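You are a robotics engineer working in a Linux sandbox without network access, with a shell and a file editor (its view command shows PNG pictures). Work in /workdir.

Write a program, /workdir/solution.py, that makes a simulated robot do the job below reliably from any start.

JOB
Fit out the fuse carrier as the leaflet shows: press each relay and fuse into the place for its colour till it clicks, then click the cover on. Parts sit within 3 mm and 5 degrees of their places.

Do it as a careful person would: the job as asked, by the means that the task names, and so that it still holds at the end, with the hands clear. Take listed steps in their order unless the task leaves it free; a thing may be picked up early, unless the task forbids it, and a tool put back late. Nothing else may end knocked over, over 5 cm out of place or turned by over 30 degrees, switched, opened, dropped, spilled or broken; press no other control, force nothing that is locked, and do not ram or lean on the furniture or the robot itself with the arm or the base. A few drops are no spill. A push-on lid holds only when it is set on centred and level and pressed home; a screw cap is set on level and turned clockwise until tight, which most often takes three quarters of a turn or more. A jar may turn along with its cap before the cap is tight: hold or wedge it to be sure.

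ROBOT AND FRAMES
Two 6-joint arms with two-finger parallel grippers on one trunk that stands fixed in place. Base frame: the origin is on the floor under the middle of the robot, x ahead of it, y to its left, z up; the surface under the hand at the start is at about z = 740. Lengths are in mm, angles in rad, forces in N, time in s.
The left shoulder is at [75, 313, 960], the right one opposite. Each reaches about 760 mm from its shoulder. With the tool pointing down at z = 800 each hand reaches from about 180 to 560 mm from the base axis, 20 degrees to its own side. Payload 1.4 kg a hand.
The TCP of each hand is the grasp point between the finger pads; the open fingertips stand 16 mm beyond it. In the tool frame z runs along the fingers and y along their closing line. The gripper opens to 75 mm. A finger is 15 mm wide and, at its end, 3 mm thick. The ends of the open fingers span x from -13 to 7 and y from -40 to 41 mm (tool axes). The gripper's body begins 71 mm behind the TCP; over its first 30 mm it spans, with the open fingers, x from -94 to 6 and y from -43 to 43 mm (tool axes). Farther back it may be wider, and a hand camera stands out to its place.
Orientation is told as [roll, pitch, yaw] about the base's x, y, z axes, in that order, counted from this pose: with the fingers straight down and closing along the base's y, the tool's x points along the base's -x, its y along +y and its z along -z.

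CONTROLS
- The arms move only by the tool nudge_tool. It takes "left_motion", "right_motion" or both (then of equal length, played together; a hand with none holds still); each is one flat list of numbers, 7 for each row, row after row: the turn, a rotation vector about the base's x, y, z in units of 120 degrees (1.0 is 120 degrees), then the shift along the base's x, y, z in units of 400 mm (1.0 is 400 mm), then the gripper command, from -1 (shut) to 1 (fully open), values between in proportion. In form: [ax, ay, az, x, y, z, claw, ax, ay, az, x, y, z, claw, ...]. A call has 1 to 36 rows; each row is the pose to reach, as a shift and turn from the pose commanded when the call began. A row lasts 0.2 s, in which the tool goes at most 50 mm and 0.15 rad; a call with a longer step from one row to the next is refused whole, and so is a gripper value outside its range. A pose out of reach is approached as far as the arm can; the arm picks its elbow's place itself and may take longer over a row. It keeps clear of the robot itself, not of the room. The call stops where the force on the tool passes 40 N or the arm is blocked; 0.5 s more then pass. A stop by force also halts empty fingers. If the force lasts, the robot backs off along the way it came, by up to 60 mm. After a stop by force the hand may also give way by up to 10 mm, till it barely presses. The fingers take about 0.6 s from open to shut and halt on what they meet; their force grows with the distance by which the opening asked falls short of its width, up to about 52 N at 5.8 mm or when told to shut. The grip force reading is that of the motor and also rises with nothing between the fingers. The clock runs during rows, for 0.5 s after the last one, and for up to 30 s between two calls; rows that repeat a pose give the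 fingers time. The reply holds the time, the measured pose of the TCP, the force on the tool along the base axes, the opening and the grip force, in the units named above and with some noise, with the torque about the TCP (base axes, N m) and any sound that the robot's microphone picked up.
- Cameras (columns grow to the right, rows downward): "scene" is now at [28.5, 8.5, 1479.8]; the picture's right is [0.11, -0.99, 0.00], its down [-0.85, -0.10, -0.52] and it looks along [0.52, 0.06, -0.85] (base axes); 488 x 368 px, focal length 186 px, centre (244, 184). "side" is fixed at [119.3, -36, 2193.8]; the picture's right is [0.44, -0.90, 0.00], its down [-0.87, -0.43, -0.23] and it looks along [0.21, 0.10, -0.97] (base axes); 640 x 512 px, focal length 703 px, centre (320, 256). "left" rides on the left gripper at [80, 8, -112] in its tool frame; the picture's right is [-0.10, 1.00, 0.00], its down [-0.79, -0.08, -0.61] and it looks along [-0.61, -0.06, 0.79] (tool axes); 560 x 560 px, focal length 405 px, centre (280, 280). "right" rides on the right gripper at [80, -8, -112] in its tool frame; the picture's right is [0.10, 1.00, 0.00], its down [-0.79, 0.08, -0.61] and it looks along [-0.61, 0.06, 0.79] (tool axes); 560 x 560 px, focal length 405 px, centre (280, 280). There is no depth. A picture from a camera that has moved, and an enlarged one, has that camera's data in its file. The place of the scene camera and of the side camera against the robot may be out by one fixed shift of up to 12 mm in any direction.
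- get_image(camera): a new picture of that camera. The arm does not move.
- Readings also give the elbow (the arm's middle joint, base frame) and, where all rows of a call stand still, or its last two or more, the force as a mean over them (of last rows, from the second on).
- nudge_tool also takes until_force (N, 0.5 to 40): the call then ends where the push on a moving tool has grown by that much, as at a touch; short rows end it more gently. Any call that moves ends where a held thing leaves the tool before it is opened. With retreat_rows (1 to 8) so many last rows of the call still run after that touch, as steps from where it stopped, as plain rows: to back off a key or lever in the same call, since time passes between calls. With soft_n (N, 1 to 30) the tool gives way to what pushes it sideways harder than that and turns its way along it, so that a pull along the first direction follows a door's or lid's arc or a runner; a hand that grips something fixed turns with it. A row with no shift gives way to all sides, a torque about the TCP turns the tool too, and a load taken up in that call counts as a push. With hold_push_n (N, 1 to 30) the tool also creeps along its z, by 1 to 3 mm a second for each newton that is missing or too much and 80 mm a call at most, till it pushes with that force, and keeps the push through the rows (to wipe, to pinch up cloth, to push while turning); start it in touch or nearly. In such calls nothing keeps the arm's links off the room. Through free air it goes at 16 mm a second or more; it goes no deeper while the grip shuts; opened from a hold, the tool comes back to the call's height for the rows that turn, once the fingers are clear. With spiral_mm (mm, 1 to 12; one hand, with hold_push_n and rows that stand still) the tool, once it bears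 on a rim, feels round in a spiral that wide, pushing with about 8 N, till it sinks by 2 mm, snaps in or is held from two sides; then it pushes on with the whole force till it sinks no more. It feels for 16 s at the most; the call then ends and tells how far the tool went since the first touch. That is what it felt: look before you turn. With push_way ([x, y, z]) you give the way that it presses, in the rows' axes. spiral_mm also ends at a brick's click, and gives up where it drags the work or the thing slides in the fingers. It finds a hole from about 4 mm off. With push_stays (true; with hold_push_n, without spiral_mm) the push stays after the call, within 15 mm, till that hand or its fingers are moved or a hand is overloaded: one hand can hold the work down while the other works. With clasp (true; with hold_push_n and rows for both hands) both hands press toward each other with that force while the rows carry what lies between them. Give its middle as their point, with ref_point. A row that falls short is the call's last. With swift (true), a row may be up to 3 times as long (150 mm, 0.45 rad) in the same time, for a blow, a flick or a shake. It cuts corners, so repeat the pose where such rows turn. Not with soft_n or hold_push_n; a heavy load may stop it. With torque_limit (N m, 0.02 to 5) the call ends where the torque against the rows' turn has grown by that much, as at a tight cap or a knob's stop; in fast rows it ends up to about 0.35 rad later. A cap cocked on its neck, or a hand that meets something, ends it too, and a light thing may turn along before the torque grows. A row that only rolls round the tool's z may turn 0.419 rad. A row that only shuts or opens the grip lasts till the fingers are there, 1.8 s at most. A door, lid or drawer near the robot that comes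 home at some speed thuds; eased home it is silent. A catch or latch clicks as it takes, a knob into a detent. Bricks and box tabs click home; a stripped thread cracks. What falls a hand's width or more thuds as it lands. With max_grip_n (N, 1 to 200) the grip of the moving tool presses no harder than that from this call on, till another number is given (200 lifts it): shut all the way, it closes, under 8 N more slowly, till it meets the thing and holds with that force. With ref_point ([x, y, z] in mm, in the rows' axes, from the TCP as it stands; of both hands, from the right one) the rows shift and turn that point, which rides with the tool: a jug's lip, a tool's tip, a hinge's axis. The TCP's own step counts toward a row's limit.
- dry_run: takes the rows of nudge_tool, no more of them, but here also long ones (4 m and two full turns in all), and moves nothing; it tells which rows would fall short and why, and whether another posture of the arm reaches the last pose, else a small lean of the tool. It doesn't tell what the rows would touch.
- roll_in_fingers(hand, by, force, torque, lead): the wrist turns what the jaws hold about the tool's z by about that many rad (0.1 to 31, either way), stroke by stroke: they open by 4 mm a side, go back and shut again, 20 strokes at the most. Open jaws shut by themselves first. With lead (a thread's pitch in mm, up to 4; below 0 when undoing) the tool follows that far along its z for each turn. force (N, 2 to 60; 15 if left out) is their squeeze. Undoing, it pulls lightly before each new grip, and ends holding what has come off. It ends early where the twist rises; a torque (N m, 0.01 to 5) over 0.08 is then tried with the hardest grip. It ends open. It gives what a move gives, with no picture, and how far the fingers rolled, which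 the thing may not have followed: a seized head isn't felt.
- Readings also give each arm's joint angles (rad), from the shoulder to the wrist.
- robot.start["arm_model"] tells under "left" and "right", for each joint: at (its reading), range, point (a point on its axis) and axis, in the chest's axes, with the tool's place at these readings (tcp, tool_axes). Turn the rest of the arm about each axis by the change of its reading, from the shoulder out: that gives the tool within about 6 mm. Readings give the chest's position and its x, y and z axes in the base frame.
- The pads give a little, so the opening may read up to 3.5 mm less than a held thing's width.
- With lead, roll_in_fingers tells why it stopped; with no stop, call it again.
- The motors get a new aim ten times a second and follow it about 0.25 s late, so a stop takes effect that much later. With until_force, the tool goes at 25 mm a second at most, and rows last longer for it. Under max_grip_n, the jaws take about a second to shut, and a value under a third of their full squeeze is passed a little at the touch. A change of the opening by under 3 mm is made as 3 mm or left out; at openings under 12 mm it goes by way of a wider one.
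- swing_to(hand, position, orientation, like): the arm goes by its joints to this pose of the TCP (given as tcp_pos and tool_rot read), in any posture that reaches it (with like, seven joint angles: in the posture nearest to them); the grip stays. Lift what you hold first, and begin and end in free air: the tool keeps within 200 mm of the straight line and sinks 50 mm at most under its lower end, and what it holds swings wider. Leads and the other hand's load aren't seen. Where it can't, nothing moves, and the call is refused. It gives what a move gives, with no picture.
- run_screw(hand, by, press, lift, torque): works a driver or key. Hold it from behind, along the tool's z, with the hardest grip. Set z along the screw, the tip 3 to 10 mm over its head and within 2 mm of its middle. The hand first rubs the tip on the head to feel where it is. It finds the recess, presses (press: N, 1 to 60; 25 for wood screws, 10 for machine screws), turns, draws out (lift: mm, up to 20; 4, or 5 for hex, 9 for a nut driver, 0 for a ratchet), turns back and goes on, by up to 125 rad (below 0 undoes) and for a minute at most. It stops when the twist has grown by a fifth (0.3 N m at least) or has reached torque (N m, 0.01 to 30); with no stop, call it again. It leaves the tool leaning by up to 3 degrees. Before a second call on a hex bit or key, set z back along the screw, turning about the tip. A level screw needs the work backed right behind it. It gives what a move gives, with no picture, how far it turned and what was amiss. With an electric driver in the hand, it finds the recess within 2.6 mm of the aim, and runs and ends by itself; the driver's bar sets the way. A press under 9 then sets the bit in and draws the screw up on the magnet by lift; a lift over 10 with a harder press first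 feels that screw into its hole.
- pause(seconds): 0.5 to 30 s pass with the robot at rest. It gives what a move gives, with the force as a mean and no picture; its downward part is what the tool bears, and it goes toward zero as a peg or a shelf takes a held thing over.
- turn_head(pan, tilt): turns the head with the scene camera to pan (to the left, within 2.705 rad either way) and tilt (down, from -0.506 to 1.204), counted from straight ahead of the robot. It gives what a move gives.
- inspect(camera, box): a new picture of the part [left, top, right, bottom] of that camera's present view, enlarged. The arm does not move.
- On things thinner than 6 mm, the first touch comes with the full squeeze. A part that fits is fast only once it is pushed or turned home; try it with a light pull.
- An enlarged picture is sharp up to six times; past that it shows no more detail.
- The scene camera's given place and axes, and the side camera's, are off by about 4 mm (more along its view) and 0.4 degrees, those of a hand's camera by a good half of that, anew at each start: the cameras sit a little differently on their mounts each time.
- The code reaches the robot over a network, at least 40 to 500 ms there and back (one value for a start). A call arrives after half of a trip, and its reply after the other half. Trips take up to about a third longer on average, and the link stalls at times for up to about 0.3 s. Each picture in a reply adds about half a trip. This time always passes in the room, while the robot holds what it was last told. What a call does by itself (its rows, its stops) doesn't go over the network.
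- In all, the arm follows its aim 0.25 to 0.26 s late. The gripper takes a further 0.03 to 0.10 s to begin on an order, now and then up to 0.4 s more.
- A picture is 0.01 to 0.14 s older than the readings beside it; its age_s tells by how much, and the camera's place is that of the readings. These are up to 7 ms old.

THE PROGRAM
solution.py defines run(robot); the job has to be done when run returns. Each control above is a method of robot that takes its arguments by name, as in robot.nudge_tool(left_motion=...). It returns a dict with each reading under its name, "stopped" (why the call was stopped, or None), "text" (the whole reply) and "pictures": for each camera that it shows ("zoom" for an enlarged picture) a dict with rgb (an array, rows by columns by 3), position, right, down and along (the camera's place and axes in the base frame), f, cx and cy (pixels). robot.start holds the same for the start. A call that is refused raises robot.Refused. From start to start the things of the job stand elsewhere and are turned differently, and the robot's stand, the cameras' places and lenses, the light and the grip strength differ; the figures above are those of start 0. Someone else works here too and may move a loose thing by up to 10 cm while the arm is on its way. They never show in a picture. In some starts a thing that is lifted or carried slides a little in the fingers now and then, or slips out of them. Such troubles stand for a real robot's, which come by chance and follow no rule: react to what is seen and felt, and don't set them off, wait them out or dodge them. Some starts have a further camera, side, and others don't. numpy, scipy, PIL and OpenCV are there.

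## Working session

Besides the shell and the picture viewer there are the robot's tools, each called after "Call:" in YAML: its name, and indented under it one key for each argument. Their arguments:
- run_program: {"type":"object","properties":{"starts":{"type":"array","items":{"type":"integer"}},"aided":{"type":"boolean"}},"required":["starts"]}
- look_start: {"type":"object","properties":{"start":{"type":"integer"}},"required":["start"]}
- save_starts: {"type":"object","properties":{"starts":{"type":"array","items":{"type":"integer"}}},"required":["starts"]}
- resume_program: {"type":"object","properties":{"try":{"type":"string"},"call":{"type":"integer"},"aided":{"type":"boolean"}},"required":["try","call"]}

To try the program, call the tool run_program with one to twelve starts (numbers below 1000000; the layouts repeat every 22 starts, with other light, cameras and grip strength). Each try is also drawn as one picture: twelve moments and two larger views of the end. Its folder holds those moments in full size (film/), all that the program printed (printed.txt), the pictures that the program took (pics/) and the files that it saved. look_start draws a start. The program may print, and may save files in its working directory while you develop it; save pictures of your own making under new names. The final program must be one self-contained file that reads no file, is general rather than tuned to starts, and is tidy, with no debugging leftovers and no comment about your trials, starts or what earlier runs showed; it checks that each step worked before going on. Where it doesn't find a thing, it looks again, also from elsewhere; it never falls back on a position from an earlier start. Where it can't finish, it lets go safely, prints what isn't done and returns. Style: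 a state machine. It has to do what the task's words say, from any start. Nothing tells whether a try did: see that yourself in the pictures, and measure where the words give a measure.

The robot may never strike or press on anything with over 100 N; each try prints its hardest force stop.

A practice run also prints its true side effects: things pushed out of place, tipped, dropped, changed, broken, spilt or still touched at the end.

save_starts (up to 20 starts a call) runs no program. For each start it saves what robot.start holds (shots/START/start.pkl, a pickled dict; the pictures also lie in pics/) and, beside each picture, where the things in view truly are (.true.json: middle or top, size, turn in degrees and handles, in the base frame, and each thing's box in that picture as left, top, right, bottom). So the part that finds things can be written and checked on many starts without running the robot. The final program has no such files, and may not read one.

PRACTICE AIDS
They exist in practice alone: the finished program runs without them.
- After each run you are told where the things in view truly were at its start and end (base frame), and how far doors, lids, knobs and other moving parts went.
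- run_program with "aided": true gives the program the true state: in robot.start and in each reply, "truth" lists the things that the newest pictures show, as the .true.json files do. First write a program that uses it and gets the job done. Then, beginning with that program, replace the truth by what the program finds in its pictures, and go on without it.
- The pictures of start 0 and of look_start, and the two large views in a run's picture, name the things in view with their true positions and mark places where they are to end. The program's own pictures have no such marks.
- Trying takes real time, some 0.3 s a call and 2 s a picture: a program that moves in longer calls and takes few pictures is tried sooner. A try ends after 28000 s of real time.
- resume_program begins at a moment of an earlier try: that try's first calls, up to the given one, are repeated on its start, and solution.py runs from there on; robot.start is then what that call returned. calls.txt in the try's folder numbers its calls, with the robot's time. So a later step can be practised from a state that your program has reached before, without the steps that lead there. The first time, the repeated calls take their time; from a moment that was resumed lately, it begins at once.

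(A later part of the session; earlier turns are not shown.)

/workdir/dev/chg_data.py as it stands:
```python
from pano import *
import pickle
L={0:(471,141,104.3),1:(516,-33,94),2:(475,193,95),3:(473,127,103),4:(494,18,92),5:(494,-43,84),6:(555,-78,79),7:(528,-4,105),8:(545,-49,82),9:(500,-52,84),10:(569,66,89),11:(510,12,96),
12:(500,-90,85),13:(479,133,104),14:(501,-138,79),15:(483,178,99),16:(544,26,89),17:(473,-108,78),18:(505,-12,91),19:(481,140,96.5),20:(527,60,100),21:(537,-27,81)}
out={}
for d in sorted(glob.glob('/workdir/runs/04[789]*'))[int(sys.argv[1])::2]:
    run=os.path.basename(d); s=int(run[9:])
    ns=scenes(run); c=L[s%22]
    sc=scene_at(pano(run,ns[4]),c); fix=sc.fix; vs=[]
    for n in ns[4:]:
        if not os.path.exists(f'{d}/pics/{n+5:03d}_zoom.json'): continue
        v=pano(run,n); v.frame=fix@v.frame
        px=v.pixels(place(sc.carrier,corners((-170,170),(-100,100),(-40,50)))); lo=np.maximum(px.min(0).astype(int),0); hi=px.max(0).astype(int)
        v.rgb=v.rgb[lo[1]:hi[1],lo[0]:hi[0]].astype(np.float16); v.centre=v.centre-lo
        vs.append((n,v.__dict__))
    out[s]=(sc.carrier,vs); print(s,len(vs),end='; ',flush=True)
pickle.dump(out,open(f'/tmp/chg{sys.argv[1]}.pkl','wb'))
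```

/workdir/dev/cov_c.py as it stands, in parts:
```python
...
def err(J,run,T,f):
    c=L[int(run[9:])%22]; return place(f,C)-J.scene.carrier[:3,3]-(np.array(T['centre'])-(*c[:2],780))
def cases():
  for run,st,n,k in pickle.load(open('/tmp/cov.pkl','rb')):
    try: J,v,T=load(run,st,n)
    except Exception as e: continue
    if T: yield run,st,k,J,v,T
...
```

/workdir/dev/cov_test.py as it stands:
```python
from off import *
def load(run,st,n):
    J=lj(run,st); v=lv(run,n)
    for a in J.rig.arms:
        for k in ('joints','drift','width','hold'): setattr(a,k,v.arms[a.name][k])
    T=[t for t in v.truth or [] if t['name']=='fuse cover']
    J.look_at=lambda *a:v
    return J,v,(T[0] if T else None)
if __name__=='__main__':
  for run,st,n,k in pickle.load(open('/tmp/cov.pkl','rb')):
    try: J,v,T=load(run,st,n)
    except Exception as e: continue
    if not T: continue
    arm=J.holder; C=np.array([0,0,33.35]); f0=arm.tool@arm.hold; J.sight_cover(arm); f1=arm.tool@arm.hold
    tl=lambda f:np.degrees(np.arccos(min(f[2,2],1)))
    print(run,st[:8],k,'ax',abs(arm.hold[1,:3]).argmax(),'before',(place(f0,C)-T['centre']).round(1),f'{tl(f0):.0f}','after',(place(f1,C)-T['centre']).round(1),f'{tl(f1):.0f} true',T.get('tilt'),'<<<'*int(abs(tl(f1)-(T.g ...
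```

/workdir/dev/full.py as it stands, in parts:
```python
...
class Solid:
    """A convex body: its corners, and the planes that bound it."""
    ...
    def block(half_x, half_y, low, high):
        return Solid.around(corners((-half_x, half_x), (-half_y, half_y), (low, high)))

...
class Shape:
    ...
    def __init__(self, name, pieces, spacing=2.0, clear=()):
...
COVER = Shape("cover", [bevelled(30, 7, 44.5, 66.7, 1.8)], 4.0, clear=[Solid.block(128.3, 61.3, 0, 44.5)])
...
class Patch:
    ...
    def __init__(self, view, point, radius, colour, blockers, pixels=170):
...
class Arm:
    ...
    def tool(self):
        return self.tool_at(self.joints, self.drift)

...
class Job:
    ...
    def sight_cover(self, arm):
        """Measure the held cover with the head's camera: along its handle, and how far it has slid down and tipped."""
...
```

```bash
cd /workdir/dev && cat > cov_m.py <<'E'
from cov_c import *
import copy
cs=[c for c in cases() if c[2]==0 and 'SET' in c[1]]
for name,blk in [('now',Solid.block(128.3,61.3,0,44.5)),('top43',Solid.block(128.3,61.3,0,43)),('top42',Solid.block(128.3,61.3,0,42)),('w60.5',Solid.block(128.3,60.5,0,44.5)),('w60.5t43',Solid.block(128.3,60.5,0,43))]:
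    COVER.__init__("cover",[COVER.body],4.0,clear=[blk]); E=[]; sup=[]
    full.trace=lambda *a:sup.append(a[1])
    for run,st,k,J,v,T in cs:
        arm=J.holder; h=arm.hold; J.sight_cover(arm); E.append(np.r_[err(J,run,T,arm.tool@arm.hold),abs(h[1,:3]).argmax()]); arm.hold=h
    E=np.array(E); e=E[:,0]+.72*E[:,2]; print(name,len(E),np.median(e[E[:,3]==0]).round(2),np.median(e[E[:,3]==1]).round(2),np.median(abs(e-np.median(e))).round(2),np.mean(sup).round(3))
E
python cov_m.py
```

```text
now 55 -2.06 -1.25 0.53 0.779
top43 55 -2.29 -1.03 0.67 0.751
top42 55 -2.29 -1.18 0.65 0.724
w60.5 55 -3.16 -1.9 0.73 0.732
w60.5t43 55 -3.41 -1.93 0.81 0.701
```

```bash
cd /workdir/dev && sed -i "s/^for name,blk in .*/for name,blk in [('w61.7',Solid.block(128.5,61.7,0,44.5)),('w62.1',Solid.block(128.5,62.1,0,44.5)),('w61.7t45',Solid.block(128.5,61.7,0,45)),('w61.7t44',Solid.block(128.5,61.7,0,44))]:/" cov_m.py && python cov_m.py
```

```text
w61.7 55 -1.69 -0.93 0.5 0.779
w62.1 55 -1.37 -0.76 0.55 0.777
w61.7t45 55 -1.8 -0.99 0.53 0.774
w61.7t44 55 -1.69 -0.94 0.57 0.795
```

```bash
cd /workdir; ls; wc -l src/*.py; cat src/l_job.py
```

```text
build.py
dev
log.txt
moves.pkl
pics
runs
shots
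solution.py
src
start0
states
v
views
   176 src/a_geometry.py
    68 src/b_kinematics.py
   143 src/c_vision.py
   144 src/d_carrier.py
    71 src/e_shapes.py
   199 src/f_sight.py
    53 src/g_hand.py
   291 src/h_robot.py
    62 src/i_calibration.py
   354 src/j_scene.py
   421 src/k_planner.py
   695 src/l_job.py
  2677 total
# ------------------------------------------------------------------ the job

class State(Enum):
    FIND_CARRIER = auto()
    CALIBRATE = auto()
    READ_LEAFLET = auto()
    CHOOSE = auto()
    SEARCH = auto()
    APPROACH = auto()
    DRAG = auto()
    GRASP = auto()
    DECIDE = auto()
    HAND_OVER = auto()
    PUT_DOWN = auto()
    SET_IN = auto()
    PRESS = auto()
    CHECK = auto()
    PRESS_AGAIN = auto()
    REVIEW = auto()
    RECOVER = auto()
    FINISH = auto()
    END = auto()


PARKED = np.array([1.2, -0.3, 1.9, 1.3, 0.0, 0.0])   # the left arm's joints; the right arm mirrors them
HEAD_POSES = [(0.0, 1.0), (0.45, 0.95), (-0.45, 0.95), (0.0, 0.75)]
# Where a part is set down, in turn: along the camera's line of sight, in which its place is least sure, and across it.
PROBES = vectors((0, 0, 1.6, -1.6, 3, -3, 0, 0), (0, 0, 0, 0, 0, 0, 1.5, -1.5))
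PUSHES = (22.0, 32.0, 42.0)   # N
LEAST_BITE = 0.3   # the share of the pads that must bear on a part to press it home
# Effort on one socket, in states: after which others get their turn, the most, and what a setback counts for.
PATIENCE, MOST_EFFORT, SETBACK_EFFORT = 60, 200, 7


class Job:
    """The state machine. Each state is the method of the same name, which returns the next state."""

    def __init__(self, robot):
        self.rig = Rig(robot)
        self.scene = self.planner = None
        self.state = State.FIND_CARRIER
        self.head_turns = 0
        self.calibrated = False
        self.socket = None   # the place that is being filled
        self.thing = None    # the thing for it
        self.reach = None    # the hand's next planned pose on it
        self.seen = None     # the thing's pose as that hand's camera saw it
        self.effort = Counter()
        self.setbacks = []
        self.failed_state = None

    def run(self):
        while self.state is not State.END:
            trace("STATE", self.state.name, self.socket and self.socket.name)
            self.effort[self.socket] += 1
            try:
                self.state = getattr(self, self.state.name.lower())()
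                if self.effort[self.socket] > MOST_EFFORT and self.state not in (State.PRESS, State.END):
                    self.state = State.FINISH
            except (Setback, ValueError, cv2.error) as setback:   # the latter two come of a picture with nothing to fit
                trace("SETBACK", setback)
                self.note(setback)
                self.failed_state = self.state
                self.effort[self.socket] += SETBACK_EFFORT
                self.state = State.RECOVER if self.effort[self.socket] < 1.25 * MOST_EFFORT else State.END
        self.report()

    def note(self, setback):
        self.setbacks.append(f"{self.socket.name}: {setback}" if self.socket else str(setback))

    def report(self):
        sockets = self.scene.sockets if self.scene else []
        if sockets and all(socket.home for socket in sockets):
            print("Done: all relays and fuses and the cover are home.")
        else:
            undone = ", ".join(socket.name for socket in sockets if not socket.home) or "all relays and fuses, cover"
            print(f"Not done: {undone}.")
        if self.setbacks:
            print(f"Setbacks on the way: {'; '.join(dict.fromkeys(self.setbacks))}.")

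    # Moving and looking

    @property
    def holder(self):
        return next((arm for arm in self.rig.arms if arm.part), None)

    def travel(self, arm, joints):
        if stopped := self.rig.follow(arm, self.planner.path(arm, joints) if self.planner else [joints]):
            raise Setback(stopped)
        self.rig.anchor(arm)

    def glide(self, arm, tool, **options):
        if stopped := self.rig.glide(arm, tool, **options):
            raise Setback(stopped)

    def step_aside(self, arm, move):
        """Shift the tool if there is room for it there; tells whether that worked."""
        tool = shift(move) @ arm.tool
        joints = np.array([arm.joints, arm.joints_for(tool)])
        before, after = self.planner.room(arm, joints, arm.width, self.scene.obstacles())
        return joint_room(joints[1]) > -0.03 and after > min(before, 0) and not self.rig.glide(arm, tool)

    def park(self, *arms):
        for arm in arms:
            joints = PARKED * (np.sign(arm.base[1]), 1, 1, 1, 1, 1)
            if np.abs(arm.joints - joints).max() > 0.06:
                self.travel(arm, joints)

    def let_go(self, arm, gap=5.0):
        self.rig.set_opening(arm, min(arm.spread + 2 * gap, FULL_OPENING))
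        arm.part = arm.hold = None

    def blockers(self, camera):
        """The robot's own bulk, as far as it may hide things from a camera."""
        margin = 4.0 if self.calibrated else 30.0
        solids = [TRUNK[0].grown(max(margin, 16))]
        for arm in self.rig.arms:
            if arm.name == camera:
                solids += [solid.grown(1.0) for solid in arm.solids()[:5]]
            else:
                solids += [solid.grown(margin) for solid in arm.solids()]
        return solids

    def look_at(self, camera, shape, frame, border):
        return self.rig.look(camera, (place(frame, shape.corners)[:, None] + border * COMPASS).reshape(-1, 3))

    def turn_head(self):
        self.rig.turn_head(*HEAD_POSES[self.head_turns % len(HEAD_POSES)])
        self.head_turns += 1

    def survey(self):
        self.park(*self.rig.arms)
        self.scene.overview = self.rig.panorama(np.vstack([WORK_AREA, (950, 0, TABLE_HEIGHT + 270)]), zoom=4)
        self.scene.update(self.scene.overview, self.blockers("scene"))

    def align_head(self):
        """Correct the head camera's pose so that it sees the carrier where it is known to be."""
        carrier = self.scene.carrier
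        view = self.rig.look("scene", place(carrier, corners((-170, 170), (-100, 100), 0)))
        seen = fit_carrier(view, match_carrier(view, carrier, 30), spread_of(20, 0.01), self.scene.seated())
        if seen is None:
            raise Setback("the head camera doesn't make out the carrier")
        self.rig.head_error = self.rig.head_error @ inverse(view.frame) @ carrier @ inverse(seen) @ view.frame

    def sight_carrier(self, arm):
        """The carrier's pose as this hand's camera sees it now, or None."""
        view = self.rig.look(arm.name)
        blockers = self.blockers(arm.name) + self.scene.solids()[len(CARRIER_SOLIDS):]
        blockers += [piece.at(arm.tool @ arm.hold) for piece in arm.part.shape.opaque] if arm.part else []
        spread = spread_of(4, 0.01)
        seen = fit_carrier(view, self.scene.carrier, spread, blockers)
        if seen is None:
            seen = fit_carrier(view, match_carrier(view, self.scene.carrier, 12), spread, blockers)
        return seen

    def sight_seat(self, arm):
        """Measure the held part and its seat against each other; gives the seat's pose, or None."""
        self.check_hold(arm)
        if self.socket.shape is COVER:
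            self.sight_cover(arm)
            return self.scene.carrier @ self.reach.frame
        carrier = self.sight_carrier(arm)
        return None if carrier is None else carrier @ self.reach.frame

    def sight_cover(self, arm):
        """Measure the held cover with the head's camera: along its handle, and how far it has slid down and tipped."""
        frame = arm.tool @ arm.hold
        middle = place(frame, COVER.middle)
        view = self.look_at("scene", COVER, frame, 20)
        patch = Patch(view, middle, COVER.radius + 20, "dark", self.blockers("scene"), 330)
        grip = shift(middle) @ turn(2, heading(arm.tool[:3, 1]))   # its x lies along the closing line
        steps = round(2 + 6 * abs(grip[:3, 1] @ frame[:3, 0]))
        *move, tilt = grid((-3, 0, 3), 3 * np.arange(-steps, steps + 1), (0, -4, -8), np.arange(-6, 7, 3) * DEG)
        rivals = grip @ shift(vectors(*move)) @ turn(0, tilt) @ inverse(grip) @ frame

        def merit(fit):   # a drop, and a roll about its length, are hard to see, so they take clear evidence
            change = offset_between(frame, fit.frame)
            return fit.score - abs(change[2]) - 1.5 * abs(change[3:] @ frame[:3, 0]) / DEG

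        fit = max(patch.weigh(COVER, frame, rivals, spread_of((3, 3, 0.3), (0.02, 0.01, 0.02), grip), 3, 8), key=merit)
        trace("  head sees cover", fit.support, fit.shown, offset_between(frame, fit.frame) / [1, 1, 1, DEG, DEG, DEG], to_twist(inverse(self.scene.carrier) @ fit.frame))
        if fit.support > 0.45:
            arm.hold = inverse(arm.tool) @ fit.frame

    def sight_socket(self, socket, arm=None):
        """The fit of the part in a socket, in a hand's camera or the head's; None if the carrier isn't made out."""
        scene, shape, seat = self.scene, socket.shape, self.scene.carrier @ socket.seat
        camera, carrier = (arm.name, self.sight_carrier(arm)) if arm else ("scene", scene.carrier)
        if carrier is None:
            return None
        if not arm:
            self.park(*self.rig.arms)
        view = self.look_at(camera, shape, carrier @ socket.seat, 14)
        view.frame = scene.carrier @ inverse(carrier) @ view.frame
        others = [] if shape is COVER else scene.solids(socket)[len(CARRIER_SOLIDS):]
        patch = Patch(view, place(seat, shape.middle), shape.radius + 14, socket.colour,
                      self.blockers(camera) + others, 250)
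        spread = spread_of((0.5, 0.5, 3), 0.04) if arm else spread_of((0.05, 0.05, 3), 0.03)
        fit = best_of(patch.refine(shape, raised(seat, height), spread, 2.0) for height in (0, 3, 6, 9))
        if socket.colour == "black":
            fit = scene.vetted(view, shape, socket.colour, fit, self.blockers(camera), socket)
        trace("  sits", socket.name, socket.clicked, fit.support, fit.fill, fit.shown, offset_between(seat, fit.frame) / [1, 1, 1, DEG, DEG, DEG])
        return fit

    def check_grip(self, arm):
        if not -5.0 < arm.width - arm.spread < 2.5:
            arm.part = arm.hold = None
            raise Setback(f"the fingers are {arm.width:.0f} mm apart, so they don't hold the part")

    def check_hold(self, arm):
        """See that the hand still holds its part, and measure how a relay or fuse sits in the fingers."""
        self.check_grip(arm)
        shape = arm.part.shape
        if shape is COVER:   # the hand's camera sees too little of it
            return
        view = self.look_at(arm.name, shape, arm.tool @ arm.hold, 8)
        tool, blockers = arm.tool, self.blockers(arm.name)
        blockers += [s for s in self.scene.seated() if s.hides(place(tool @ arm.hold, shape.corners), view.eye).any()]
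        patch = Patch(view, place(tool @ arm.hold, shape.middle), shape.radius + 8, arm.part.colour, blockers, 220)

        def best_fit(angles, depth, tilt):
            x, z, angle = grid((-3, 0, 3), (-3, 0, 3, 6), np.radians(angles))
            rivals = tool @ shift(vectors(x, 0, z + 8)) @ turn(1, angle) @ shift(-8 * EZ) @ arm.hold
            spread = spread_of((3, 0.5, depth), (0.008, tilt, 0.008), tool @ TOWARD_FINGERTIPS)
            return best_of(patch.weigh(shape, tool @ arm.hold, rivals, spread, 2.0, 2 + len(angles)))

        fit = best_fit([0], 0.5, 0.001)
        if fit.support < 0.7:   # a turn between the pads is hard to see, so it takes clear evidence
            turned = best_fit([-20, -10, 0, 10, 20], 3, 0.05)
            fit = turned if turned.support > 0.45 and turned.score > fit.score + 0.15 * abs(fit.score) + 3 else fit
        trace("  hold", arm.name, arm.width, fit.support, fit.fill, fit.shown, offset_between(arm.hold, inverse(tool) @ fit.frame) / [1, 1, 1, DEG, DEG, DEG])
        if fit.support < 0.3:
            raise Setback("the held part isn't made out")
        arm.hold = inverse(tool) @ fit.frame

    def close_on(self, arm, thing, frame):
        """Shut the fingers on a thing at this pose, which centres and squares it between them."""
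        hold = inverse(arm.tool) @ frame
        self.rig.set_opening(arm, 0.0)
        face = hold[:3, np.abs(hold[1, :3]).argmax()]
        middle = place(hold, thing.shape.middle)
        square = from_twist(np.r_[0, 0, 0, np.cross(face * np.sign(face[1]), EY)])
        arm.part, arm.hold = thing, shift(middle * (1, 0, 1)) @ square @ shift(-middle) @ hold
        self.check_grip(arm)

    def settle(self, arm, tool, tolerance, axis, tries=4):
        """Glide to a pose till the tool is within a tolerance of it, across an axis; gives a lead to go on with."""
        lead = np.zeros(3)
        for attempt in range(tries):
            self.glide(arm, shift(lead) @ tool)
            miss = place(arm.tool, FINGERTIP) - place(tool, FINGERTIP)
            trace("  settle", miss)
            if length(np.cross(miss, axis)) < tolerance and abs(miss @ axis) < 2.5 * tolerance:
                break
            lead -= 0.5 * np.clip(miss, -3, 3) * (attempt > 0)
        return 0.6 * lead

    def push_home(self, arm, tool, point):
        """Push straight down, harder each time, till the part clicks."""
        clicks = self.rig.clicks
        for force in PUSHES:
            stopped = self.rig.push(arm, tool, point, force)
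            trace("  push", force, self.rig.clicks - clicks, offset_between(tool, arm.tool) / [1, 1, 1, DEG, DEG, DEG], arm.force)
            if self.rig.clicks > clicks or stopped or (arm.tool - tool)[2, 3] > 7:
                break
        self.socket.clicked |= self.rig.clicks > clicks

    # The states

    def find_carrier(self):
        rig = self.rig
        self.park(*rig.arms)
        self.turn_head()
        rig.balance_on_table([rig.picture("scene")], TABLE_HEIGHT, [])
        for guess in carrier_guesses(rig.look("scene", corners((250, 800), (-480, 480), TABLE_HEIGHT)), TABLE_HEIGHT):
            view = rig.look("scene", place(guess, corners((-175, 175), (-105, 105), 0)))
            for half_turn in HALF_TURNS:
                seen = fit_carrier(view, match_carrier(view, guess @ half_turn, 40), spread_of(20, 0.02), rough=True)
                if seen is not None:
                    top = (*seen[:2, 3], TABLE_HEIGHT + CARRIER_HEIGHT)
                    self.scene = Scene(shift(top) @ turn(2, heading(seen[:3, 0])))
                    self.planner = Planner(rig, self.scene)
                    self.align_head()
                    self.survey()
                    return State.CALIBRATE
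        raise Setback("the carrier isn't in sight")

    def calibrate(self):
        rig, scene = self.rig, self.scene
        calibration = Calibration(rig.arms, scene.carrier)
        for arm in rig.arms:
            rig.set_opening(arm, FULL_OPENING)
< truncated lines 321-449 >
...orget(thing)
                scene.discover(self.rig.look(arm.name), self.blockers(arm.name))
                raise Setback("the thing isn't where it was")
            self.seen = min(fit.frame @ HALF_TURNS, key=lambda frame: length(offset_between(thing.frame, frame)[3:]))
            change = offset_between(tool, self.seen @ reach.grip)
            trace("  seen", fit.support, fit.fill, fit.shown, change / [1, 1, 1, DEG, DEG, DEG], place(self.seen, thing.shape.corners)[:, 2].min() - scene.table)
            thing.frame = scene.settled(thing.shape, self.seen, view)
            near = length(change[:3]) < leeway and length(change[3:]) < (5 + leeway / 2) * DEG
            if near and joint_room(arm.joints_for(self.seen @ reach.grip)) > -0.06:
                return State.GRASP if reach.opening else State.DRAG
        raise Setback("the thing's pose stays unclear")

    def drag(self):
        arm, thing = self.reach.arm, self.thing
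        start = self.seen @ self.reach.grip
        move = (self.reach.frame - thing.frame)[:3, 3] * (1, 1, 0)
        self.planner.drags.append((thing.middle, unit(move)))
        self.settle(arm, backed(start, 12), 1.5, start[:3, 2])
        self.glide(arm, raised(start, -1))
        for _ in range(int(length(move) / 45 + 0.8)):   # in short strokes, so that a snag can't wind the soft arm up
            rest = move - (arm.tool - start)[:3, 3] * (1, 1, 0)
            aim = move - unit(rest) * max(length(rest) - 55, 0)
            self.glide(arm, raised(shift(aim) @ start, -1), pace=5.0, force=self.reach.force)
        thing.frame = shift((arm.tool - start)[:3, 3] * (1, 1, 0)) @ thing.frame
        self.glide(arm, raised(backed(arm.tool, 15), 20))
        thing.setbacks = 0
        return State.CHOOSE

    def grasp(self):
        arm, thing = self.reach.arm, self.thing
        tool = self.seen @ self.reach.grip
        lead = self.settle(arm, short_of(tool, thing.shape, 12 if thing.shape is FUSE else 20), 1.2, tool[:3, 2])
        for beyond in (0, 1, 1):
            self.glide(arm, backed(shift(lead) @ tool, -beyond))
            if (short := (tool - arm.tool)[:3, 3] @ tool[:3, 2]) < 1.2:
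                break
        trace("  at grasp", offset_between(tool, arm.tool) / [1, 1, 1, DEG, DEG, DEG], arm.force, short)
        if short > (3.5 if thing.shape is FUSE else 6):
            raise Setback("the fingers don't get down round the thing")
        self.close_on(arm, thing, self.seen)
        self.scene.things.remove(thing)
        tool = arm.tool
        for pull in (0.0, 15.0):
            self.glide(arm, raised(backed(tool, 5), 30), force=-pull)
            trace("  lifted", pull, (arm.tool - tool)[:3, 3], arm.force)
            if (arm.tool - tool)[2, 3] > 12:
                return State.DECIDE
        self.glide(arm, tool)
        self.let_go(arm)
        self.scene.things.append(thing)
        raise Setback("the thing doesn't come up")

    def decide(self):
        """With a thing in the hand: seat it, pass it to the other hand, or lay it down for a better grip."""
        arm, planner, socket = self.holder, self.planner, self.socket
        self.check_hold(arm)
        if not self.scene.due(socket):
            return State.PUT_DOWN
        held, grips = Grips.of(arm), GRIPS[socket.shape]
        (cost,), (seat,) = planner.seatings(arm, held, socket)
        trace("  held", held.axis, held.angle / DEG, held.bite, place(held.tools[0], FINGERTIP), cost)
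        if np.isfinite(cost) and held.bite[0] > LEAST_BITE:
            self.reach = Reach(arm, held.tools[0], 0.0, seat)
            return State.SET_IN
        if held.from_side[0] and socket.shape is not COVER:
            own, wanted = (planner.seatings(a, grips, socket)[0] for a in (arm, self.rig.other(arm)))
            if np.isinf(np.minimum(own, wanted)[grips.axis != held.axis[0]]).all():
                wanted = np.where(abs(grips.angle + 0.15) < 0.3, 1 - grips.bite, np.inf)   # to stand it on the table
            self.reach = planner.handover(arm, wanted)
            if self.reach:
                return State.HAND_OVER
        return State.PUT_DOWN

    def hand_over(self):
        giver, reach = self.holder, self.reach
        taker, part = reach.arm, giver.part
        self.park(taker)
        self.travel(giver, giver.joints_for(reach.frame @ inverse(giver.hold)))
        taker.opening = reach.opening
        self.travel(taker, taker.joints_for(backed(reach.frame @ reach.grip)))
        planned = giver.hold
        self.check_hold(giver)
        slide = offset_between(planned, giver.hold)
        if length(slide[:3]) > 4 or length(slide[3:]) > 8 * DEG:
            raise Setback("the part has slid in the fingers")
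        frame = giver.tool @ giver.hold
        for distance in (19, 0):
            view = self.look_at(taker.name, part.shape, frame, 12)
            patch = Patch(view, place(frame, part.shape.middle), part.shape.radius + 12, part.colour,
                          self.blockers(taker.name))
            spread = spread_of(3, (0.003, 0.003, 0.015), view.frame)
            fit = best_of([patch.refine(part.shape, frame, spread, 4),
                           *patch.search(part.shape, [frame], spread, level=False)])
            trace("  taker sees", fit.support, fit.fill, fit.shown, offset_between(frame, fit.frame) / [1, 1, 1, DEG, DEG, DEG])
            if fit.support < 0.35 or length((fit.frame - frame)[:3, 3]) > 12:
                raise Setback("the taking hand doesn't make out the part")
            tool, seen_hold = fit.frame @ reach.grip, inverse(giver.tool) @ fit.frame
            self.settle(taker, backed(tool, distance), 1.2, tool[:3, 2], 3)
            frame = giver.tool @ seen_hold   # the giving arm yields if the hands touch
        if Grips(part.shape, (inverse(frame) @ taker.tool)[None]).bite[0] < LEAST_BITE:
            self.glide(taker, backed(taker.tool))
            return State.PUT_DOWN
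        self.close_on(taker, part, frame)
        self.let_go(giver)
        for arm, way in ((giver, -giver.tool[:3, 2]), (giver, -frame[:3, 2]),
                         (taker, frame[:3, 2]), (taker, giver.tool[:3, 2])):
            if self.step_aside(arm, 45 * way):
                break
        self.park(giver)
        return State.DECIDE

    def put_down(self):
        arm = self.holder
        thing = self.thing = arm.part
        self.socket.dead_ends.append((arm, Grips.of(arm)))
        frame = self.planner.put_down(arm, self.planner.steps_to_go(self.socket))
        if frame is None:   # then straight down, onto whatever is there
            level = max(map(self.scene.level_under, place(arm.tool, load_skin(arm))))
            frame = thing.shape.resting(arm.tool @ arm.hold, level)
        self.park(self.rig.other(arm))
        self.travel(arm, arm.joints_for(raised(frame @ inverse(arm.hold), STANDOFF)))
        self.glide(arm, raised(frame @ inverse(arm.hold), 10))
        self.glide(arm, raised(frame @ inverse(arm.hold), -3), pace=3.0)
        trace("  laid", offset_between(frame, arm.tool @ arm.hold) / [1, 1, 1, DEG, DEG, DEG], frame[:3, 3])
        thing.frame, thing.setbacks = frame, 0
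        self.let_go(arm, 6.0)
        self.scene.things.append(thing)
        self.glide(arm, backed(arm.tool))
        if self.socket.landings:   # something may stand in its place
            return State.CHECK
        return State.APPROACH if self.scene.due(self.socket) else State.CHOOSE

    def set_in(self):
        """Bring the part over its place by sight and lower it till its blades or rim are in."""
        arm, socket = self.holder, self.socket
        entry, hover = socket.depth(socket.seat), 9 if socket.shape is COVER else 4
        self.park(self.rig.other(arm))
        tool = self.scene.carrier @ self.reach.frame @ inverse(arm.hold)
        self.travel(arm, arm.joints_for(raised(tool, entry + 28 + 2 * hover)))
        bias = np.zeros(3)
        for _ in range(6):
            for height in (6, 40, 80):
                self.glide(arm, raised(tool, entry + hover + height))
                if (seat := self.sight_seat(arm)) is not None:
                    break
            else:
                raise Setback("the hand's camera doesn't make out the carrier")
            sight = turn(2, heading(seat[:3, 3] - (arm.tool @ arm.mount)[:3, 3]))
            self.seen = shift(place(sight, PROBES[socket.landings % len(PROBES)])) @ seat
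            socket.landings += 1
            tool = self.seen @ inverse(arm.hold)
            lead = (self.settle(arm, raised(tool, entry + hover), 1.0, EZ, 3) - bias) * (1, 1, 0)
            clicks = self.rig.clicks
            self.glide(arm, raised(shift(lead) @ tool, entry - 2.5), pace=1.5)
            miss = (arm.tool @ arm.hold - self.seen)[:3, 3]
            trace("  landed", entry - miss[2], miss, arm.force)
            bias = np.clip(bias + 0.3 * miss, -1.2, 1.2)
            for force, least in ((6.0, -3.0), (10.0, 0.2 * entry)):
                if length(miss[:2]) > 2.5 or entry - miss[2] < least:
                    break
                if stopped := self.rig.push(arm, raised(tool, 0.4 * entry), self.seen[:3, 3], force):
                    raise Setback(stopped)
                miss = (arm.tool @ arm.hold - self.seen)[:3, 3]
                trace("  borne", entry - miss[2], miss, arm.force)
                socket.clicked = self.rig.clicks > clicks
                if socket.clicked or miss[2] < 0.58 * entry:
                    return State.PRESS
        self.note("the part doesn't go in")
        arm.troubles.append(arm.joints)
        self.glide(arm, raised(tool, entry + STANDOFF))
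        return State.PUT_DOWN

    def press(self):
        """Press the part home and let go; one that neither clicks nor stands in its place is lifted off again."""
        arm, socket = self.holder, self.socket
        self.push_home(arm, self.seen @ inverse(arm.hold), self.seen[:3, 3])
        if not socket.clicked and (seat := self.sight_seat(arm)) is not None:
            depth = socket.depth(socket.seat @ inverse(seat) @ arm.tool @ arm.hold)
            trace("  no click", depth)
            if depth < 2:
                raise Setback("the part has caught beside its place")
        self.let_go(arm, 4.0)
        socket.filled, socket.doubted, socket.presses, socket.shades = True, False, 0, None
        self.glide(arm, backed(arm.tool))
        return State.CHECK

    def check(self):
        """See how the part sits in its place: with the hand's camera and, if that leaves a doubt, with the head's."""
        socket, scene, fits = self.socket, self.scene, []
        near = [arm for arm in self.rig.arms if length((arm.tool - scene.carrier @ socket.seat)[:3, 3]) < 150]
        for arm in near * (socket.shape is not COVER) + [None]:
            fit = self.sight_socket(socket, arm)
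            if fit and (fit.fill > 0.4 if socket.clicked else fit.fill + fit.support > 1.15):
                fits.append(fit)
                latched = (socket.clicked or socket.presses > 1) and not socket.doubted
                if latched and socket.holds(inverse(scene.carrier) @ fit.frame):
                    socket.filled = socket.home = True
                    for each in self.rig.arms:
                        each.troubles.clear()
                    return State.REVIEW if sum(not s.home for s in scene.sockets) == 1 else State.CHOOSE
        socket.filled = bool(fits) and (socket.filled or socket.clicked) and socket.presses < 3
        if not fits:
            self.note("the part isn't in its place")
            socket.clicked = False
            return State.CHOOSE
        self.seen = max(fits, key=lambda fit: fit.support).frame
        if socket.filled:
            return State.PRESS_AGAIN
        self.thing = Thing(socket.shape, socket.colour, self.seen)
        scene.things.append(self.thing)
        return State.APPROACH

    def review(self):
        """Before the cover goes on, see that all the parts are still home."""
        for socket in self.scene.sockets[:-1]:
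            fit = self.sight_socket(socket)
            if fit.fill < 0.3 or (socket.presses < 2 and not socket.holds(inverse(self.scene.carrier) @ fit.frame)):
                self.socket, self.seen, socket.home = socket, fit.frame, False
                return State.PRESS_AGAIN if fit.fill > 0.4 else State.CHECK
        return State.CHOOSE

    def press_again(self):
        """Press a part that stands in its place, but not home, with the shut fingertips."""
        socket = self.socket
        socket.presses, socket.doubted = socket.presses + 1, False
        thing = Thing(socket.shape, socket.colour, self.seen)
        obstacles = self.scene.obstacles(socket)
        self.reach = reach = self.planner.touch(thing, [self.seen], obstacles, thing.top_spots()[:1], PUSHES[0])
        if reach is None:
            raise Setback("the part's top is out of reach")
        arm, tool = reach.arm, self.seen @ reach.grip
        self.park(self.rig.other(arm))
        arm.opening = 0.0
        self.travel(arm, arm.joints_for(raised(tool, STANDOFF)))
        self.settle(arm, raised(tool, 9), 1.0, EZ)
        self.glide(arm, raised(tool, -2), pace=2.0)
        self.push_home(arm, tool, thing.middle)
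        self.glide(arm, raised(tool, 20))
        self.rig.set_opening(arm, 50.0)
        return State.CHECK

    def recover(self):
        """After a setback: get the hands clear, and go on from what is then found."""
        if self.thing:
            self.thing.setbacks += 1
        if not self.calibrated:
            return State.FIND_CARRIER
        for arm in self.rig.arms:
            if arm.part and (self.rig.other(arm).part or arm.width < arm.spread - 5):
                self.let_go(arm)
            arm.troubles.append(arm.joints)
            obstacles = self.scene.obstacles() + ([] if arm.part else self.rig.other(arm).solids())
            if self.planner.room(arm, arm.joints, arm.width, obstacles, load_skin(arm)) < (10 if arm.part else 25):
                back, inward = -arm.tool[:3, 2], unit((arm.base - arm.tool[:3, 3]) * (1, 1, 0))
                if not arm.part:
                    self.rig.set_opening(arm, min(max(arm.opening, arm.width + 8), FULL_OPENING))
                for way in (EZ if arm.part else back, unit(back + EZ), unit(back + inward)):
                    if self.step_aside(arm, STANDOFF * way):
                        break
        if self.holder:
            return State.DECIDE if self.thing.setbacks % 3 else State.PUT_DOWN
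        if self.failed_state in (State.SEARCH, State.SET_IN, State.PRESS, State.PRESS_AGAIN):
            return State.CHECK   # the part may stand in its place
        return State.CHOOSE if self.scene.sockets else State.READ_LEAFLET

    def finish(self):
        """Lay down what is still held, and take the hands away."""
        if self.holder:
            self.put_down()
        self.park(*self.rig.arms)
        return State.END


def run(robot):
    Job(robot).run()
```

```bash
cd /workdir; sed -n 318,452p src/l_job.py
```

```text
                calibration.fingertips[arm.name] = tips
            rig.balance_on_table(views[3:], scene.table, scene.solids())
            self.park(arm)
        calibration.solve()
        trace("calibrated", calibration.carrier[:3, 3], [(a.errors[0] / DEG, a.errors[3, :3]) for a in rig.arms])
        self.calibration = calibration  # DEV
        scene.carrier_moved(calibration.carrier)
        self.align_head()
        self.calibrated = True
        return State.READ_LEAFLET

    def read_leaflet(self):
        scene = self.scene
        for leaflet in scene.all_of(LEAFLET):
            view = self.rig.look("scene", place(leaflet.frame @ PLAN_ON_LEAFLET, 1.5 * PLAN.corners))
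            if colours := read_plan(view, leaflet.frame):
                scene.sockets = [Socket(f"K{k + 1}", RELAY, colours[k], shift(spot), 0)
                                 for k, spot in enumerate(RELAY_PLACES)]
                scene.sockets += [Socket(f"F{k + 1}", FUSE, colours[len(RELAY_PLACES) + k], shift(spot), 1 + k // 4)
                                  for k, spot in enumerate(FUSE_PLACES)]
                scene.sockets.append(Socket("cover", COVER, "dark", shift(COVER_SEAT * EZ), 3))
                scene.things = [t for t in scene.things if t.shape not in RESTS or scene.wants(t.shape, t.colour)]
                return State.CHOOSE
        self.turn_head()
        self.align_head()
        self.survey()
        raise Setback("the leaflet can't be read")

    def choose(self):
        """Take the next place in the leaflet's order, and the thing for it that is easiest to get.

        A part that lies on the carrier or close behind it is fetched first, as seated ones would hem it in.
        One that has been knocked in its place is pressed again before the cover goes on.
        """
        scene = self.scene
        if self.rig.popped:
            self.rig.popped = False
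            for socket in scene.sockets[-1:] if scene.sockets[-1].filled else scene.sockets:
                socket.home, socket.doubted, socket.presses = False, socket.filled, 0
        undone = sorted((s for s in scene.sockets if not s.home), key=lambda s: (s.step, self.effort[s] // PATIENCE))
        if not undone:
            return State.FINISH
        self.survey()
        knocked = [socket for socket in scene.knocked() if socket.presses < 2]
        for socket in sorted((s for s in undone if s.shape is not COVER), key=lambda s: s.shape is RELAY):
            for thing in scene.all_of(socket.shape, socket.colour):
                if scene.by_carrier(thing.middle) and not socket.filled and self.effort[socket] < PATIENCE:
                    self.socket, self.thing = socket, thing
                    return State.APPROACH
        self.socket = socket = undone[0]
        if socket.filled:
            return State.CHECK
        things = scene.all_of(socket.shape, socket.colour)
        if not things:
            return State.SEARCH
        if socket.shape is COVER and knocked:
            self.socket = socket = knocked[0]
            self.note("the part has moved since it was seated")
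            socket.home, socket.doubted = False, True
            return State.CHECK
        steps = self.planner.steps_to_go(socket)
        self.thing = min(things, key=lambda t: min(self.planner.pick(t, steps)[1], 9) + t.setbacks - 4 * t.support)
        return State.APPROACH

    def search(self):
        """Look with the hands' cameras where the head can't see."""
        scene, socket = self.scene, self.socket
        spots = list(place(scene.carrier, [(-90, 85, -35), (90, 85, -35), (0, 0, 0), (-170, 0, -35), (170, 0, -35)]))
        spots += [thing.middle + 40 * EX for thing in scene.things if thing.shape in RACKS + [COVER]]
        spots += list(corners((220, 420, 620), (-550, -200, 200, 550), scene.table))
        for spot in np.roll(spots, -socket.looks, 0):
            socket.looks += 1
            arm = min(self.rig.arms, key=lambda a: length(spot - a.base))
            self.park(self.rig.other(arm))
            joints = self.planner.vantage(arm, spot, (240, 380), lambda _, sights: -4 * sights[:, 2])
            if joints is not None:
                self.travel(arm, joints)
                scene.rediscover(self.rig.look(arm.name), socket.colour, self.blockers(arm.name))
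                if things := scene.all_of(socket.shape, socket.colour):
                    self.thing = things[0]
                    return State.APPROACH
        raise Setback(f"no {socket.colour} {socket.shape.name} is to be seen")

    def approach(self):
        """Bring a hand up to the thing and look at it from there, till plan and sight agree."""
        thing, scene, planner = self.thing, self.scene, self.planner
        steps = planner.steps_to_go(self.socket)
        for leeway in (7, 11, 15, 19):
            reach = planner.pick(thing, steps)[0]
            if reach is None or thing.setbacks >= 3:
                reach = planner.drag(thing, steps, 6) or planner.drag(thing, steps, 0) or reach
            if reach is None:
                scene.forget(thing)
                raise Setback("the thing is out of reach")
            self.reach = reach
            arm, tool = reach.arm, thing.frame @ reach.grip
            trace("  reach", arm.name, thing.colour, thing.middle, reach.opening, Grips(thing.shape, reach.grip[None]).angle / DEG)
            self.park(self.rig.other(arm))
            arm.opening = reach.opening
            self.travel(arm, planner.lookout(arm, tool, thing))
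            view = self.look_at(arm.name, thing.shape, thing.frame, 22)
            fit = scene.examine(view, thing, self.blockers(arm.name))
            if fit is None:
                scene.forget(thing)
                scene.discover(self.rig.look(arm.name), self.blockers(arm.name))
                raise Setback("the thing isn't where it was")
            self.seen = min(fit.frame @ HALF_TURNS, key=lambda frame: length(offset_between(thing.frame, frame)[3:]))
            change = offset_between(tool, self.seen @ reach.grip)
            trace("  seen", fit.support, fit.fill, fit.shown, change / [1, 1, 1, DEG, DEG, DEG], place(self.seen, thing.shape.corners)[:, 2].min() - scene.table)
            thing.frame = scene.settled(thing.shape, self.seen, view)
            near = length(change[:3]) < leeway and length(change[3:]) < (5 + leeway / 2) * DEG
            if near and joint_room(arm.joints_for(self.seen @ reach.grip)) > -0.06:
                return State.GRASP if reach.opening else State.DRAG
        raise Setback("the thing's pose stays unclear")

    def drag(self):
        arm, thing = self.reach.arm, self.thing
        start = self.seen @ self.reach.grip
        move = (self.reach.frame - thing.frame)[:3, 3] * (1, 1, 0)
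        self.planner.drags.append((thing.middle, unit(move)))
        self.settle(arm, backed(start, 12), 1.5, start[:3, 2])
        self.glide(arm, raised(start, -1))
        for _ in range(int(length(move) / 45 + 0.8)):   # in short strokes, so that a snag can't wind the soft arm up
            rest = move - (arm.tool - start)[:3, 3] * (1, 1, 0)
            aim = move - unit(rest) * max(length(rest) - 55, 0)
            self.glide(arm, raised(shift(aim) @ start, -1), pace=5.0, force=self.reach.force)
        thing.frame = shift((arm.tool - start)[:3, 3] * (1, 1, 0)) @ thing.frame
        self.glide(arm, raised(backed(arm.tool, 15), 20))
        thing.setbacks = 0
        return State.CHOOSE

    def grasp(self):
        arm, thing = self.reach.arm, self.thing
        tool = self.seen @ self.reach.grip
        lead = self.settle(arm, short_of(tool, thing.shape, 12 if thing.shape is FUSE else 20), 1.2, tool[:3, 2])
```

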